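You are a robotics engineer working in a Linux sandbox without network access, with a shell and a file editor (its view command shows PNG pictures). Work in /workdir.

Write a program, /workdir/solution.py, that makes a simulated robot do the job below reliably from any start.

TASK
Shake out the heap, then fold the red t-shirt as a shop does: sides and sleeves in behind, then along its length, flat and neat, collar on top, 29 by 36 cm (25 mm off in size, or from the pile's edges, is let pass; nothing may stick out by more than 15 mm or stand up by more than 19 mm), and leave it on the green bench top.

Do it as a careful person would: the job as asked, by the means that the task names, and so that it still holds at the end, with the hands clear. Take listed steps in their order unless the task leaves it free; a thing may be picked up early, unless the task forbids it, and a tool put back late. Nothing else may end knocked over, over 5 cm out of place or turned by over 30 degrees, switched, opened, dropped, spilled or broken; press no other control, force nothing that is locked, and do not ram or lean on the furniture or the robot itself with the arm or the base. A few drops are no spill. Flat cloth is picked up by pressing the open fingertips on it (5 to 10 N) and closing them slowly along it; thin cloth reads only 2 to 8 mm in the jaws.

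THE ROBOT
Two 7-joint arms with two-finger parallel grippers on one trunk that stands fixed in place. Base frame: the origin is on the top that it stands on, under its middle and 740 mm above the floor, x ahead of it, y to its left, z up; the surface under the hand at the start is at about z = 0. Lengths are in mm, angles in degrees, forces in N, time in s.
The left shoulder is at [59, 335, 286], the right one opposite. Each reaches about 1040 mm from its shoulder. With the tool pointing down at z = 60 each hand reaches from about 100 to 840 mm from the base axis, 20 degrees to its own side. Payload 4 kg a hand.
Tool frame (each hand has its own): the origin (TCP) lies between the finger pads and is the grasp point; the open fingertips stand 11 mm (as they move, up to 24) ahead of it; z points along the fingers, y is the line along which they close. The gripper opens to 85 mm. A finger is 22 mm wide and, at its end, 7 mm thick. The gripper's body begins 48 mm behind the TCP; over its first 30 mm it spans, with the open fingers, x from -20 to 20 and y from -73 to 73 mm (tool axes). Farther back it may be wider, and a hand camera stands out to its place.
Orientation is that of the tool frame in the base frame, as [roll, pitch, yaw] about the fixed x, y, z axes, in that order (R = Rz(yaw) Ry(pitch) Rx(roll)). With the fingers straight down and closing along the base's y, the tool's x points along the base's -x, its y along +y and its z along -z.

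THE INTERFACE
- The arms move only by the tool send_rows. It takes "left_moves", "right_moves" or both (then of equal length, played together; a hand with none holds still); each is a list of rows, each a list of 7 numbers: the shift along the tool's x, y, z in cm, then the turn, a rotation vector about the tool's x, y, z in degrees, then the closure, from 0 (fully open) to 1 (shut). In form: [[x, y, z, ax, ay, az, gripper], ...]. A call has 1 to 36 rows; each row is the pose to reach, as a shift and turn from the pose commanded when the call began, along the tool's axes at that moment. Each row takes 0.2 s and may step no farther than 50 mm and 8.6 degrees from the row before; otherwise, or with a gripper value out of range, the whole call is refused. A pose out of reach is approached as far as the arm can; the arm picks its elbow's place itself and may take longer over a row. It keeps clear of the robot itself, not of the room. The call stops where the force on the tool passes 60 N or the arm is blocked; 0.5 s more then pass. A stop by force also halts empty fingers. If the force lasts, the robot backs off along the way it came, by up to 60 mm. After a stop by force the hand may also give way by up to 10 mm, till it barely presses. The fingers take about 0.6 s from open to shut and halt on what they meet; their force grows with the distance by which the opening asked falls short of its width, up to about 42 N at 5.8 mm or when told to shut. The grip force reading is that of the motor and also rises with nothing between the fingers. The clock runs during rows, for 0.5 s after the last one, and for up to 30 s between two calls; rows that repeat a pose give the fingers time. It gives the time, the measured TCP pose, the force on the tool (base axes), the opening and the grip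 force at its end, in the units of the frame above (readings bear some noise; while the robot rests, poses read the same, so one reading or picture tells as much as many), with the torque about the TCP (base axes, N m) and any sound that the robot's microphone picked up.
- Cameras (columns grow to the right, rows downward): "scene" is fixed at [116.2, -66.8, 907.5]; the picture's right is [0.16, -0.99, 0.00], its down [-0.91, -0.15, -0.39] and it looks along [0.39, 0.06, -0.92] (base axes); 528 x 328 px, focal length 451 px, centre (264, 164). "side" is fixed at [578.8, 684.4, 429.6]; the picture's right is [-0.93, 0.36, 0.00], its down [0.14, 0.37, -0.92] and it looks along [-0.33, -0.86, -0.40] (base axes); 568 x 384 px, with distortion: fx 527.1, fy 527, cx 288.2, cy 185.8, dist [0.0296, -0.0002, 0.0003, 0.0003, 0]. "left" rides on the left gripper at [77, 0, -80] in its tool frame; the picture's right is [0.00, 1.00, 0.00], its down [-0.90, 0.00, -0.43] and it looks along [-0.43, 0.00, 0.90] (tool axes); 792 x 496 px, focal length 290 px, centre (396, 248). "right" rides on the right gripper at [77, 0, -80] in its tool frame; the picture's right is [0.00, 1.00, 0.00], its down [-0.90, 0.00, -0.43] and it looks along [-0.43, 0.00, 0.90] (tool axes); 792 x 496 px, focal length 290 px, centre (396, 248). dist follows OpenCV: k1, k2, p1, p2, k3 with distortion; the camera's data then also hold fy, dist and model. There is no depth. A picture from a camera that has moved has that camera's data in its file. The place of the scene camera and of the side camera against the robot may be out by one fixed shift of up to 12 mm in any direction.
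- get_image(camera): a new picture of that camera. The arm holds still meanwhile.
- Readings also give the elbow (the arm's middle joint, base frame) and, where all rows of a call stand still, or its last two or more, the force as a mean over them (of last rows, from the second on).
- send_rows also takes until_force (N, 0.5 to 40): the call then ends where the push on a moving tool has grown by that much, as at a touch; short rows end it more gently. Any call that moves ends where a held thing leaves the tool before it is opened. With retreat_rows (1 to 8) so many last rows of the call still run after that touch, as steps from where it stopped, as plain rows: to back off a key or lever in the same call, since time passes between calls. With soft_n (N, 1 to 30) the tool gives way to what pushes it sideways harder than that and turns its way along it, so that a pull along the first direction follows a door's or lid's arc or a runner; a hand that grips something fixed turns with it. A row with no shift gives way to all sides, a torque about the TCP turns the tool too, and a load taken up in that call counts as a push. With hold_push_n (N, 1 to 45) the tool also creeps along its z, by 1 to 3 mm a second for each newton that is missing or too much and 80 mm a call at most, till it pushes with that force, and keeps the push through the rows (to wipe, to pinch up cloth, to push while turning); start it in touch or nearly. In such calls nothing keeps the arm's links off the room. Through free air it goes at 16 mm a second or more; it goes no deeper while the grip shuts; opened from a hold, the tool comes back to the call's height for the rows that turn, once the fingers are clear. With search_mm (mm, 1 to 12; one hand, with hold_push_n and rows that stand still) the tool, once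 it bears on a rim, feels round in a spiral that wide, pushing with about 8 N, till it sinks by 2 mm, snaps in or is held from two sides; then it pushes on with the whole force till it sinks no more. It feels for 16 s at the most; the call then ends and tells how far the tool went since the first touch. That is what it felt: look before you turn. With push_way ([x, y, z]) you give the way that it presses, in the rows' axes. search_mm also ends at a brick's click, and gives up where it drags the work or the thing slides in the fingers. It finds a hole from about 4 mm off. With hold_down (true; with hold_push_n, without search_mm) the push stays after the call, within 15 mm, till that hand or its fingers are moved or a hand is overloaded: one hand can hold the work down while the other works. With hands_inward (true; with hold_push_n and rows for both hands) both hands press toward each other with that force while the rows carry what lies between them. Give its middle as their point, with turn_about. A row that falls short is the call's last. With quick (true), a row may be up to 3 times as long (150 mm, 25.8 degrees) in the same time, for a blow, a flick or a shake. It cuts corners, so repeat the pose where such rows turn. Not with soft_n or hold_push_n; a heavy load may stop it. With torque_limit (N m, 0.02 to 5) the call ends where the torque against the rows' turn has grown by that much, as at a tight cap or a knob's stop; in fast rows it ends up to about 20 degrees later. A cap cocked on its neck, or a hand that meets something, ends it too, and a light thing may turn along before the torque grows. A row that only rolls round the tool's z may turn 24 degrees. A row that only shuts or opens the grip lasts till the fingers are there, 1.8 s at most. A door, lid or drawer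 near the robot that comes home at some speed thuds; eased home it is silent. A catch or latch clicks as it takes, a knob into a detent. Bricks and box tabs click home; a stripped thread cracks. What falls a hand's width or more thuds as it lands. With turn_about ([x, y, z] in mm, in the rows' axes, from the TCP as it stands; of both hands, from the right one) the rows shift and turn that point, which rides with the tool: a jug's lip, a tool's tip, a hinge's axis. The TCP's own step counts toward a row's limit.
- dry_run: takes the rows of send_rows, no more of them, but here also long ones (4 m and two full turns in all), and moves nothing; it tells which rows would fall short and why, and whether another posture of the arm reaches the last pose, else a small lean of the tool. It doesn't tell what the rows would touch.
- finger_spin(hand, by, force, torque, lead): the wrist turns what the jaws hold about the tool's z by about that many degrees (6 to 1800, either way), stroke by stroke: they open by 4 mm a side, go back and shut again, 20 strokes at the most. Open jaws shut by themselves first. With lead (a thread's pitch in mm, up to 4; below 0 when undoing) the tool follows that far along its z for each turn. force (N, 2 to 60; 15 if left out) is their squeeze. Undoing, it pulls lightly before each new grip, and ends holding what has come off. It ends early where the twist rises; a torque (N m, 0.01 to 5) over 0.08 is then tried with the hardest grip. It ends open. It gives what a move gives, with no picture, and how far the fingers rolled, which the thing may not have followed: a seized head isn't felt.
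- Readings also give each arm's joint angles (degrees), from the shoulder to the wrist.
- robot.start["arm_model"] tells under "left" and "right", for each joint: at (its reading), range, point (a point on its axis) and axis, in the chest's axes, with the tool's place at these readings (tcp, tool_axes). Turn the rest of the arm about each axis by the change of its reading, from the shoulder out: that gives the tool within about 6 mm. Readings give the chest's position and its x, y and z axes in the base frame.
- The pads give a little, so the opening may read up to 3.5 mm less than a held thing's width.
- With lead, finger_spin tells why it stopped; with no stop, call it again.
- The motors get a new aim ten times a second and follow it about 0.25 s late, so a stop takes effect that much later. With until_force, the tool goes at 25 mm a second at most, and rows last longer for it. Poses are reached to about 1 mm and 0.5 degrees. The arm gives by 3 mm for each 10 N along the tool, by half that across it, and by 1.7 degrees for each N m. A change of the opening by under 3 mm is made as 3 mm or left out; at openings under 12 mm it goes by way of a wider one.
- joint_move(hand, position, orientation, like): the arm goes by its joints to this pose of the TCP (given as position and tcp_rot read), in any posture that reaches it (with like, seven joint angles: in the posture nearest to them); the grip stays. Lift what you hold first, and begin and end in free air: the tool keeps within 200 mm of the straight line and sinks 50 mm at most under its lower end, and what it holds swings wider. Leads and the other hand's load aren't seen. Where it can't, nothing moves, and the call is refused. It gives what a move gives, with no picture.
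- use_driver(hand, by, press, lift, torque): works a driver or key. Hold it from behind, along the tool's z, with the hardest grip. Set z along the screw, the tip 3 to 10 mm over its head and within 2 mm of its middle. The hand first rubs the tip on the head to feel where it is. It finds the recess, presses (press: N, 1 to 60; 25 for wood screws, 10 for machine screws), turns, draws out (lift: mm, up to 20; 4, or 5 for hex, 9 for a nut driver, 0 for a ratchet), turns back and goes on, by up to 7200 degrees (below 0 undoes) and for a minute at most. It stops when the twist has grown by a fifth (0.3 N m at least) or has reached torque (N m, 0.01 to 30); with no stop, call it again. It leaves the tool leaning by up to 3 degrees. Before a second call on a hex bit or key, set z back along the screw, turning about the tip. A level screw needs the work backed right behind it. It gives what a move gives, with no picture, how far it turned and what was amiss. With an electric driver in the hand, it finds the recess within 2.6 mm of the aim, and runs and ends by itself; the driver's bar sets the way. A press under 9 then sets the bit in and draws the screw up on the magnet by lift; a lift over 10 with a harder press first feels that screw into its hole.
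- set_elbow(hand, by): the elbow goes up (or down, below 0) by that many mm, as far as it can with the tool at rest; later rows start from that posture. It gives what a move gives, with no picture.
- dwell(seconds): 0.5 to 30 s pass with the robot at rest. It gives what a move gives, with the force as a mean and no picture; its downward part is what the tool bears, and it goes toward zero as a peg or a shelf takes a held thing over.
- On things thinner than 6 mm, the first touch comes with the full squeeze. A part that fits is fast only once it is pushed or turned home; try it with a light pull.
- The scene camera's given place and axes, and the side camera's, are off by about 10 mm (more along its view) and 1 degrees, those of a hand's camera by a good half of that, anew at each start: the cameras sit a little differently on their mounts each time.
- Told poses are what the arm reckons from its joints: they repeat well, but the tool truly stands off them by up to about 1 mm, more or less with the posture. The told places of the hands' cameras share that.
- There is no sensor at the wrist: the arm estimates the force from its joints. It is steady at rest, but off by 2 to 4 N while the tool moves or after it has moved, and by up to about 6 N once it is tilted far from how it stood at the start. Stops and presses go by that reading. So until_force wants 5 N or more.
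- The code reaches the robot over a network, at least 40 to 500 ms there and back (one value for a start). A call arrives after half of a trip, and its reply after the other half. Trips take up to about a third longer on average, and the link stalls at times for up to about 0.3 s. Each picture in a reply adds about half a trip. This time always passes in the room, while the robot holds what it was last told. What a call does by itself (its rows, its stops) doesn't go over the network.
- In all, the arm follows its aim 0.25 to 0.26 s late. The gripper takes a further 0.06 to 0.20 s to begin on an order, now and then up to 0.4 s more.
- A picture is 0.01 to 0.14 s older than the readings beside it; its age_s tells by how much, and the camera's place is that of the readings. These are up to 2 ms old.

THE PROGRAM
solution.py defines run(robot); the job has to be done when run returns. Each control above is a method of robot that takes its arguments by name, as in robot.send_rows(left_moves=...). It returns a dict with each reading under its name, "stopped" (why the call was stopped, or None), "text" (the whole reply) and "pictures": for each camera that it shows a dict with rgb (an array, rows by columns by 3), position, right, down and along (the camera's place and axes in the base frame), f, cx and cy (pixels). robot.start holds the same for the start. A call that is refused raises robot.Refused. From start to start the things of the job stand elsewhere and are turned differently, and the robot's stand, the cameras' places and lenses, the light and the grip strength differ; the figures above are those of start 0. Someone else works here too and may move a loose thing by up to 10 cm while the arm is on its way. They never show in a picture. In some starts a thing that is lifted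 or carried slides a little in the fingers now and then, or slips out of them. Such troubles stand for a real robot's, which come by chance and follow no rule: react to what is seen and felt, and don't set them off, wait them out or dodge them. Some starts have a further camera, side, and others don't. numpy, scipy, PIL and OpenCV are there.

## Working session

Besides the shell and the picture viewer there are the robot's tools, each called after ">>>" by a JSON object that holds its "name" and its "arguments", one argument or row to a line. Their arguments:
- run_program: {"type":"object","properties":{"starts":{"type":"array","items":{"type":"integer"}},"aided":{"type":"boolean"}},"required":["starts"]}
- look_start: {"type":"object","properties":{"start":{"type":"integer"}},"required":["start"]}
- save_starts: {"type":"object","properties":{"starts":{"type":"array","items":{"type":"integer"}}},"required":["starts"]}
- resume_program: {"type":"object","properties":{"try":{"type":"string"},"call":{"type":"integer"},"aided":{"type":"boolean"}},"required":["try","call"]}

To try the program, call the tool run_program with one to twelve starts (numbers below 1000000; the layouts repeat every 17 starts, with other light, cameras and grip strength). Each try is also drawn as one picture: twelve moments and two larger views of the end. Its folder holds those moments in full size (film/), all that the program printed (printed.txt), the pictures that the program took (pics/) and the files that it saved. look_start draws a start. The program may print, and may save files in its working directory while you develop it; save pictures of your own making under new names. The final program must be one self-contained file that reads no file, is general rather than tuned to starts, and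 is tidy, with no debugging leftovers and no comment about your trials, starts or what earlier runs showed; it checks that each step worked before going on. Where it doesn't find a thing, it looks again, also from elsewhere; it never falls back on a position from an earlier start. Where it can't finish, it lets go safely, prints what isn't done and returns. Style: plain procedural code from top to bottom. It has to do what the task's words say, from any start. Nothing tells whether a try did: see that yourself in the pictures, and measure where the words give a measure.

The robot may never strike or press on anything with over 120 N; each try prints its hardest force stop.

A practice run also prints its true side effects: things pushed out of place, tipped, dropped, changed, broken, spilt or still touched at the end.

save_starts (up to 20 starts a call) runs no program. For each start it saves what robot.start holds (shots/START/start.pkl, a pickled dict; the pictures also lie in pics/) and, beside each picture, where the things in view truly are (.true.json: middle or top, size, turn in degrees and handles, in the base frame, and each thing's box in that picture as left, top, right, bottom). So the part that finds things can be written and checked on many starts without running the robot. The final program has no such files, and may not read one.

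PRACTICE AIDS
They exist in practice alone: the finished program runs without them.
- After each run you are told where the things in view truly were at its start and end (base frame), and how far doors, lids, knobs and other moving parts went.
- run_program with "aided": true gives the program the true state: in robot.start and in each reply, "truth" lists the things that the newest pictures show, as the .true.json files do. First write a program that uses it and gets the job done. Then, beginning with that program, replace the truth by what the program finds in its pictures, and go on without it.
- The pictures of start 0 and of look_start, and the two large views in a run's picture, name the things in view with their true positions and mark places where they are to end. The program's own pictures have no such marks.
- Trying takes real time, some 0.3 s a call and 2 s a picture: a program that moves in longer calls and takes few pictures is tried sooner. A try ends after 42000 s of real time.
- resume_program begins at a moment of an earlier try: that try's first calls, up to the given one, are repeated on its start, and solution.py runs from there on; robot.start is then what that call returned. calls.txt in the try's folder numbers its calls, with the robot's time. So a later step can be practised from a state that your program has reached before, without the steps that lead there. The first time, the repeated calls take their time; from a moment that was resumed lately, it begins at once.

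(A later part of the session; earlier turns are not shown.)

```bash
cd /workdir && cat > dev/mont.py <<'E'
import sys,cv2,numpy as np
out,cols,w=sys.argv[1],int(sys.argv[2]),int(sys.argv[3]);I=[]
for f in sys.argv[4:]:
    im=cv2.imread(f)
    if im is None:continue
    h=int(w*(.72 if f.endswith('jpg') else .64));H=H if I else h;im=cv2.resize(im,(w,H),interpolation=cv2.INTER_AREA);cv2.putText(im,f.replace('runs/','').replace('start','').replace('pics/','')[:-4],(2,H-4),0,.4,(255,255,255));I.append(im)
I+=[I[0]*0]*(-len(I)%cols);cv2.imwrite(out,np.vstack([np.hstack(I[i:i+cols]) for i in range(0,len(I),cols)]))
E
python3 dev/mont.py v/a.png 6 310 loc/6_3/s*.jpg loc/12_5/s*.jpg;  grep holds loc/o_6_3.txt loc/o_12_5.txt loc/o_9_4.txt -h; grep -h "^stretch" loc/6_3/log.txt loc/12_5/log.txt loc/9_4/log.txt | tr '\n' ';'
```

```text
29.9 left holds 11 at [217.0, 251.0, -0.0] spread [58.0, 83.0]
47.9 right holds 7 at [-329.0, 455.0, -0.0] spread [104.0, 496.0]
71.6 left holds 8 at [327.0, 531.0, -0.0] spread [45.0, 52.0]
104.1 left holds 3 at [218.0, 117.0, 0.0] spread [12.0, 21.0]
104.1 right holds 5 at [-278.0, 217.0, -0.0] spread [120.0, 519.0]
137.1 right holds 3 at [-70.0, 691.0, 0.0] spread [31.0, 10.0]
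154.5 left holds 7 at [-141.0, 12.0, 0.0] spread [86.0, 41.0]
175.6 right holds 7 at [17.0, 678.0, 0.0] spread [224.0, 28.0]
208.7 left holds 2 at [138.0, 20.0, 1.0] spread [24.0, 0.0]
208.7 right holds 4 at [144.0, 644.0, 0.0] spread [36.0, 0.0]
232.8 left holds 3 at [-143.0, 14.0, 1.0] spread [62.0, 20.0]
232.8 right holds 4 at [-144.0, 644.0, 0.0] spread [36.0, 0.0]
30.0 left holds 24 at [90.0, 228.0, 0.0] spread [180.0, 540.0]
61.3 left holds 8 at [278.0, 450.0, 0.0] spread [62.0, 49.0]
81.7 right holds 7 at [-212.0, 21.0, -0.0] spread [25.0, 41.0]
101.8 left holds 8 at [98.0, 649.0, -0.0] spread [36.0, 42.0]
133.6 left holds 5 at [212.0, 95.0, 0.0] spread [24.0, 21.0]
133.6 right holds 10 at [-202.0, 35.0, -1.0] spread [49.0, 62.0]
159.1 left holds 12 at [-156.0, 588.0, 0.0] spread [36.0, 62.0]
159.1 right holds 9 at [-179.0, 21.0, 1.0] spread [60.0, 41.0]
184.6 left holds 4 at [144.0, 644.0, 0.0] spread [36.0, 0.0]
184.6 right holds 2 at [114.0, 20.0, 1.0] spread [24.0, 0.0]
208.4 left holds 4 at [-144.0, 644.0, 0.0] spread [36.0, 0.0]
208.4 right holds 7 at [-115.0, 12.0, 0.0] spread [259.0, 41.0]
232.9 left holds 4 at [144.0, 644.0, 0.0] spread [36.0, 0.0]
232.9 right holds 4 at [139.0, 10.0, 0.0] spread [217.0, 20.0]
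31.3 right holds 2 at [235.0, 12.0, -0.0] spread [23.0, 24.0]
51.5 left holds 10 at [-141.0, 625.0, 0.0] spread [577.0, 117.0]
72.0 right holds 4 at [170.0, 18.0, -0.0] spread [164.0, 48.0]
100.9 left holds 5 at [-42.0, 689.0, -0.0] spread [152.0, 42.0]
stretch 516 -0.2;stretch 546 0.4;stretch 576 -0.2;stretch 606 0.8;stretch 636 -1.2;stretch 666 2.8;stretch 696 20.8;stretch 480 13.4;stretch 461 -0.0;stretch 491 0.2;stretch 521 -2.8;stretch 551 1.4;stretch 581 0.0;stretch 611 -2.0;stretch 641 0.5;stretch 671 14.2;stretch 629 1.5;stretch 659 18.6;stretch 497 -1.2;stretch 527 0.7;stretch 557 0.5;stretch 587 0.4;stretch 617 -1.4;stretch 647 -0.7;stretch 677 10.9;stretch 410 9.3;stretch 551 12.9;stretch 622 0.1;stretch 652 14.9;stretch 588 -2.1;stretch 618 3.8;stretch 648 20.9;stretch 478 1.2;stretch 508 2.7;stretch 538 17.1;stretch 537 -0.9;stretch 567 -1.3;stretch 597 -1.0;stretch 627 0.5;stretch 657 -2.2;stretch 687 6.0;
```

View /workdir/v/a.png

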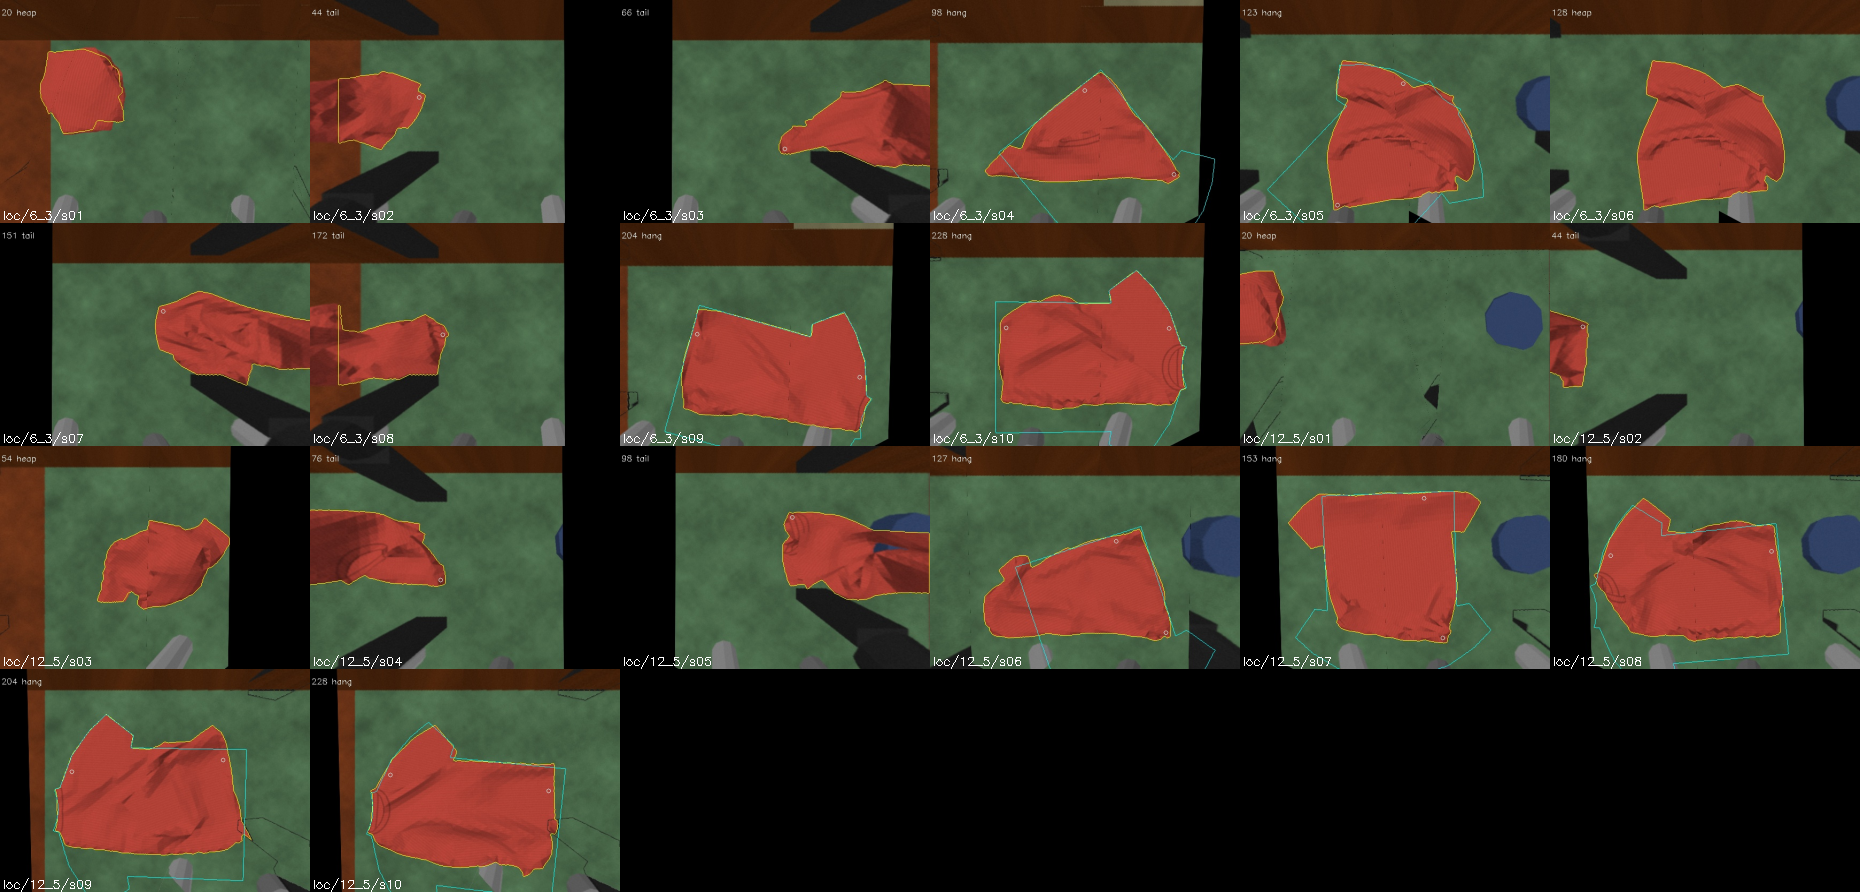

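```bash
cd /workdir && wc -l src/*.py && cat build.sh && cat src/a_motion.py
```

```text
  297 src/a_motion.py
  207 src/b_vision.py
  218 src/c_shirt.py
  163 src/d_hands.py
  291 src/e_steps.py
   49 src/z_dev.py
 1225 total
#!/bin/bash
# dev build -> $1 (default dev_solution.py); "final" strips the DEV lines into solution.py
cd /workdir
if [ "$1" = final ]; then cat src/[a-y]_*.py | grep -v '#DEV$' > solution.py; else cat src/[a-z]_*.py > ${1:-dev_solution.py}; fi
"""Shake out a heaped t-shirt and fold it as a shop does, with two arms and their hand cameras."""
import itertools

import cv2
import numpy as np
from scipy.optimize import least_squares
from scipy.spatial import cKDTree
from scipy.spatial.transform import Rotation as Rot

HANDS = ("left", "right")
OTHER = {"left": "right", "right": "left"}
SIDE = {"left": 1, "right": -1}
UPPER_ARM, FOREARM, WRIST_TO_TIPS, SHOULDER_HEIGHT = 420.8, 314.3, 331.0, 286.0
# Balls that cover a gripper, its camera and the wrist: tool x, y, z and radius.
HAND_BALLS = np.array([[0, 0, 8, 14], [0, 45, -60, 28], [0, -45, -60, 28], [0, 0, -100, 44], [80, 0, -82, 22],
                       [-45, 0, -110, 24], [55, 24, -155, 26], [55, -24, -155, 26], [0, 0, -170, 46],
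                       [0, 0, -240, 52], [0, 0, -310, 56]], float)
ARM_RADII = np.r_[HAND_BALLS[:, 3], 50, 50, 50, 58, 52, 52, 52]

# What is known of the robot and the room, and the last readings.
W = {}


class Trouble(Exception):
    """A step did not work out."""


class OutOfReach(Trouble):
    """A step can't be done where the shirt lies."""


def unit(v):
    return np.asarray(v, float) / max(np.linalg.norm(v), 1e-9)


def heading(v):
    return np.degrees(np.arctan2(v[1], v[0]))


def direction(angle):
    return np.array([np.cos(np.radians(angle)), np.sin(np.radians(angle))])


def axes_of(angle):
    """Rows: the direction at this angle, and the one to its left."""
    return np.array([direction(angle), direction(angle + 90)])


def wrap(angle):
    return (angle + 180) % 360 - 180


def at(xy, z):
    return np.array([xy[0], xy[1], z], float)


# ---------------------------------------------------------------- arms
# A hand's state: the place of its fingertips (3), the way in which its camera stands out (yaw), the opening,
# and its lean (2) beyond the tilt that the arm needs at that place.

def load_arms(start):
    W["arm"], W["shoulder"], W["state"] = {}, {}, {}
    chest = np.array(start["chest position"], float)
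    for hand in HANDS:
        model = start["arm_model"][hand]
        axes = np.array([unit(a) for a in model["axis"]])
        points = np.array(model["point"]) + chest
        W["arm"][hand] = dict(at=np.array(model["at"]), limits=np.array(model["range"]).T, axes=axes, points=points,
                              skew=np.array([np.cross(np.eye(3), a) for a in axes]), tcp=model["tcp"] + chest,
                              tool=Rot.from_matrix(np.array(model["tool_axes"]).T).as_matrix())
        W["shoulder"][hand] = points[0, :2]
        sync(hand)


def forward(hand, q):
    """Tool place and axes, and the joints' places and axes, for a stack of postures."""
    arm = W["arm"][hand]
    a = np.radians(q - arm["at"])[..., None, None]
    turns = np.eye(3) + np.sin(a) * arm["skew"] + (1 - np.cos(a)) * (arm["skew"] @ arm["skew"])
    links = np.diff(np.vstack([arm["points"], arm["tcp"]]), axis=0)
    for j in range(1, 7):
        turns[:, j] = turns[:, j - 1] @ turns[:, j]
    ends = arm["points"][0] + np.cumsum((turns @ links[..., None])[..., 0], axis=1)
    joints = np.concatenate([np.broadcast_to(arm["points"][0], (len(q), 1, 3)), ends[:, :6]], axis=1)
    return ends[:, 6], turns[:, 6] @ arm["tool"], joints, (turns @ arm["axes"][..., None])[..., 0]


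def cover(place, turn, joints):
    shoulder, elbow, wrist = joints[:, 1:2], joints[:, 3:4], joints[:, 5:6]
    return np.concatenate([place[:, None] + HAND_BALLS[:, :3] @ turn.transpose(0, 2, 1),
                           wrist + (elbow - wrist) * np.array([.25, .5, .75, 1])[:, None],
                           elbow + (shoulder - elbow) * np.array([.25, .5, .75])[:, None]], axis=1)


def follow(hand, places, turns):
    """Postures that the arm takes along several paths, the balls that cover it, and how far it falls short."""
    low, high = W["arm"][hand]["limits"]
    q = np.tile(np.array(W["reply"][hand + "_joint angles"], float), (len(places), 1))
    place, turn, joints, axes = forward(hand, q)
    postures, balls, short = [], [], []
    for k in range(places.shape[1]):
        for step in range(3):
            d = turns[:, k] @ turn.transpose(0, 2, 1)
            error = np.c_[(places[:, k] - place) / 300, (d - d.transpose(0, 2, 1))[:, [2, 0, 1], [1, 2, 0]] / 2]
            if step == 2:
                break
            jac = np.concatenate([np.cross(axes, place[:, None] - joints) / 300, axes], axis=2)
            jac = jac * ((q > low) & (q < high) | (step == 0))[..., None]
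            dq = jac @ np.linalg.solve(jac.transpose(0, 2, 1) @ jac + 1e-3 * np.eye(6), error[..., None])
            q = np.clip(q + np.clip(np.degrees(dq[..., 0]), -25, 25), low, high)
            place, turn, joints, axes = forward(hand, q)
        postures.append(q)
        balls.append(cover(place, turn, joints))
        short.append(300 * np.linalg.norm(error, axis=1))
    return np.stack(postures, 1), np.stack(balls, 1), np.stack(short, 1)


def tilt_for(hand, places):
    """The least tilt of the fingers (a rotation vector) that leaves the arm at ease and the wrist off the wall."""
    out = places[:, :2] - W["shoulder"][hand]
    reach = np.linalg.norm(out, axis=1)[:, None]
    tilts = np.arange(-35, 120, 1.0)
    a = reach - WRIST_TO_TIPS * np.sin(np.radians(tilts))
    b = places[:, 2:] + WRIST_TO_TIPS * np.cos(np.radians(tilts)) - SHOULDER_HEIGHT
    span = np.hypot(a, b)
    bend = np.arccos(np.clip((span ** 2 - UPPER_ARM ** 2 - FOREARM ** 2) / (2 * UPPER_ARM * FOREARM), -1, 1))
    lift = np.arctan2(a, b) - np.arctan2(FOREARM * np.sin(bend), UPPER_ARM + FOREARM * np.cos(bend))
    wrist = 180 - tilts - np.degrees(lift + bend)
    strain = ((np.maximum(span - 700, 0) / 3) ** 2 + (np.maximum(275 - span, 0) / 3) ** 2
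              + np.maximum(wrist - 100, 0) ** 2 + np.maximum(12 - wrist, 0) ** 2 + (np.maximum(90 - a, 0) / 10) ** 2)
    cost = strain + 2 * np.abs(tilts)
    weight = np.exp(cost.min(1, keepdims=True) - cost)
    tilt = np.c_[out[:, 1], -out[:, 0]] / reach * ((weight * tilts).sum(1) / weight.sum(1))[:, None]
    if "bench" in W:
        back, left = W["bench"]["axes"]
        need = np.clip((places[:, :2] @ back - W["bench"]["wall"] + 130) / 3, -90, 32)
        tilt -= np.maximum(need + tilt @ left, 0)[:, None] * left
    return tilt


def tips_ahead(opening):
    """How far the fingertips stand ahead of the TCP."""
    return 11 + 53 * (np.cos(np.arcsin((opening / 2 - 5.1) / 57)) - 0.755)


def tips_offset(turns, opening):
    """From the TCP to the middle between the fingertips, taken at the height of their lowest corner."""
    axes = turns.as_matrix()
    sag = 8 * np.abs(axes[..., 2, 0:1]) + opening / 2 * np.abs(axes[..., 2, 1:2])
    return axes[..., 2] * tips_ahead(opening) - sag * [0, 0, 1]


def tool_poses(hand, states):
    lean = np.c_[tilt_for(hand, states[:, :3]) + states[:, 5:7], np.zeros(len(states))]
    upright = Rot.from_euler("xz", np.c_[np.full(len(states), 180), states[:, 3]], degrees=True)
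    turns = Rot.from_rotvec(lean, degrees=True) * upright
    return states[:, :3] - tips_offset(turns, states[:, 4:5]), turns


def azimuth(hand, place):
    return heading(np.asarray(place[:2]) - W["shoulder"][hand])


def sync(hand):
    """Take the hand's state from its readings."""
    reply, arm = W["reply"], W["arm"][hand]
    turn = Rot.from_euler("xyz", reply[hand + "_tcp_rot"], degrees=True)
    z = turn.apply([0, 0, 1])
    opening = W["state"][hand][4] if hand in W["state"] else min(reply[hand + "_gripper_width"], 85)
    place = reply[hand + "_position"] + tips_offset(turn, opening)
    lean = unit(np.cross([0, 0, -1], z)) * np.degrees(np.arccos(np.clip(-z[2], -1, 1)))
    yaw = heading((Rot.from_rotvec(-lean, degrees=True) * turn).apply([1, 0, 0]))
    near = azimuth(hand, place) - reply[hand + "_joint angles"][6] * arm["axes"][6] @ arm["tool"][:, 2]
    W["state"][hand] = np.r_[place, near + wrap(yaw - near), opening, lean[:2] - tilt_for(hand, place[None])[0]]


def place_of(hand):
    return W["state"][hand][:3].copy()


def pose(place=None, yaw=None, opening=None, lean=None):
    """A hand's goal; what is left out stays as it is."""
    goal = np.full(7, np.nan)
    for part, value in ((slice(0, 3), place), (3, yaw), (4, opening), (slice(5, 7), lean)):
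        if value is not None:
            goal[part] = value
    return goal


def trace(ways, quick=False):
    """Row by row states of both hands through waypoints: dicts of goals by hand, maybe with speed and rows."""
    now = W["state"]
    rows = {hand: [] for hand in HANDS}
    fine = np.linspace(0, 1, 13)
    for way in ways:
        goal = {hand: np.where(np.isnan(way[hand]), now[hand], way[hand]) if hand in way else now[hand]
                for hand in HANDS}
        need = np.full(12, way.get("rows", 1) / 12)
        for hand in HANDS:
            if hand in way:
                places, turns = tool_poses(hand, now[hand] + fine[:, None] * (goal[hand] - now[hand]))
                angles = np.degrees((turns[:-1].inv() * turns[1:]).magnitude())
                lengths = np.linalg.norm(np.diff(places, axis=0), axis=1)
                need = np.maximum(need, np.maximum(angles / (20 if quick else 7.4),
                                                   5 * lengths / way.get("speed", 235)))
        clock = np.r_[0, np.cumsum(need)]
        count = int(np.ceil(clock[-1] - 0.02))
        shares = np.interp(np.arange(1, count + 1) * clock[-1] / count, clock, fine)
        for hand in HANDS:
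            rows[hand].append(now[hand] + shares[:, None] * (goal[hand] - now[hand]))
        now = goal
    return {hand: np.vstack(rows[hand]) for hand in HANDS}


def room_gaps(balls):
    """Least clearance between an arm and the walls, the things past the bench's end, the post and the arms' feet."""
    x, y, z = balls[..., 0], balls[..., 1], balls[..., 2]
    gaps = np.hypot(x + 0.2 * np.maximum(z - 90, 0), y) - np.where(z < 150, 65, 25)
    for foot in W["shoulder"].values():
        apart = np.hypot(np.hypot(x - foot[0], y - foot[1]), np.maximum(z - SHOULDER_HEIGHT, 0)) - 50
        gaps[..., :-3] = np.minimum(gaps, apart)[..., :-3]
    gaps[..., 1:] = np.minimum(gaps, z)[..., 1:]
    if "bench" in W:
        bench = W["bench"]
        back, left = np.moveaxis(balls[..., :2] @ bench["axes"].T, -1, 0)
        gaps = np.minimum(gaps, np.minimum(bench["wall"] - back, left - bench["right"]))
        for past, height in ((80, 100), (200, 350)):
            gaps = np.minimum(gaps, np.hypot(np.maximum(bench["left"] + past - left, 0), np.maximum(z - height, 0)))
    return (gaps - ARM_RADII).min(-1)


def rehearse(traces):
    """For each trace, how badly (in mm) it would fall short, pass a joint's end or come too near to something,
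    and how far the elbows would have drifted sideways by its end."""
    length = max(len(t["left"]) for t in traces)
    risk, drift, body = np.zeros(len(traces)), np.zeros(len(traces)), {}
    for hand in HANDS:
        states = np.stack([np.vstack([t[hand]] + [t[hand][-1:]] * (length - len(t[hand]))) for t in traces])
        if (states == W["state"][hand]).all():
            states = states[:, :1]
        distinct, index = np.unique(states.reshape(-1, 7), axis=0, return_inverse=True)
        places, turns = tool_poses(hand, distinct)
        index = index.reshape(len(traces), -1)
        q, body[hand], short = follow(hand, places[index], turns.as_matrix()[index])
        low, high = W["arm"][hand]["limits"]
        risk += np.maximum(short - 4, 0).max(1) + np.maximum(4 - np.minimum(q - low, high - q), 0).max((1, 2))
        risk += np.maximum(14 - room_gaps(body[hand]), 0).max(1)
        drift += np.abs(q[:, -1, 2])
    apart = np.linalg.norm(body["left"][:, :, :, None] - body["right"][:, :, None], axis=-1)
    return risk + np.maximum(16 - (apart - ARM_RADII[:, None] - ARM_RADII).min((1, 2, 3)), 0), drift


def play(rows, **options):
    """Send a trace; it is trouble if it doesn't run to its end."""
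    hands = [hand for hand in HANDS if (rows[hand] != W["state"][hand]).any()] or ["left"]
    for first in range(0, len(rows["left"]), 36):
        call, ends = {}, {}
        for hand in hands:
            states = rows[hand][first:first + 36]
            places, turns = tool_poses(hand, np.vstack([W["state"][hand], states]))
            back = turns[0].inv()
            call[hand + "_moves"] = np.c_[back.apply(places[1:] - places[0]) / 10,
                                          (back * turns[1:]).as_rotvec(degrees=True),
                                          np.clip(1 - states[:, 4] / 85, 0, 1)].tolist()
            ends[hand] = states[-1].copy(), places[-1]
        reply = W["reply"] = W["robot"].send_rows(**call, **options)
        missed = 0
        for hand, (state, place) in ends.items():
            if not reply["stopped"]:
                W["state"][hand] = state
            elif reply[hand + "_gripper_width"] > 16 or W["state"][hand][4] > 0:
                W["state"][hand][4] = min(reply[hand + "_gripper_width"], 85)
            miss = np.linalg.norm(place - reply[hand + "_position"])
            missed = max(missed, miss)
            if reply["stopped"] or miss > 15 or miss > 5 and state[2] > 100 and state[4] > 0:
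                sync(hand)
        report(call, options, missed)  #DEV
        if reply["stopped"] or missed > 30:
            raise Trouble(reply["stopped"] or "an arm fell short")


def move(*ways, quick=False):
    rows = trace(ways, quick)
    risk = rehearse([rows])[0][0]
    log("risk", round(risk), why(rows)) if risk > 0 else None  #DEV
    if risk > 25:
        raise Trouble("the way is not free")
    play(rows, **({"quick": True} if quick else {}))


def choose(plans, extra=0, limit=25):
    """The index of the best of several lists of waypoints; None if none is free enough."""
    traces = [trace(ways) for ways in plans]
    risk, drift = rehearse(traces)
    best = int(np.argmin(6 * risk + 0.15 * drift + [len(t["left"]) for t in traces] + np.asarray(extra)))
    log("choose", best, "of", len(plans), "risk", round(risk[best]), "rows", len(traces[best]["left"]), why(traces[best]) if risk[best] else "")  #DEV
    return best if risk[best] <= limit else None
```

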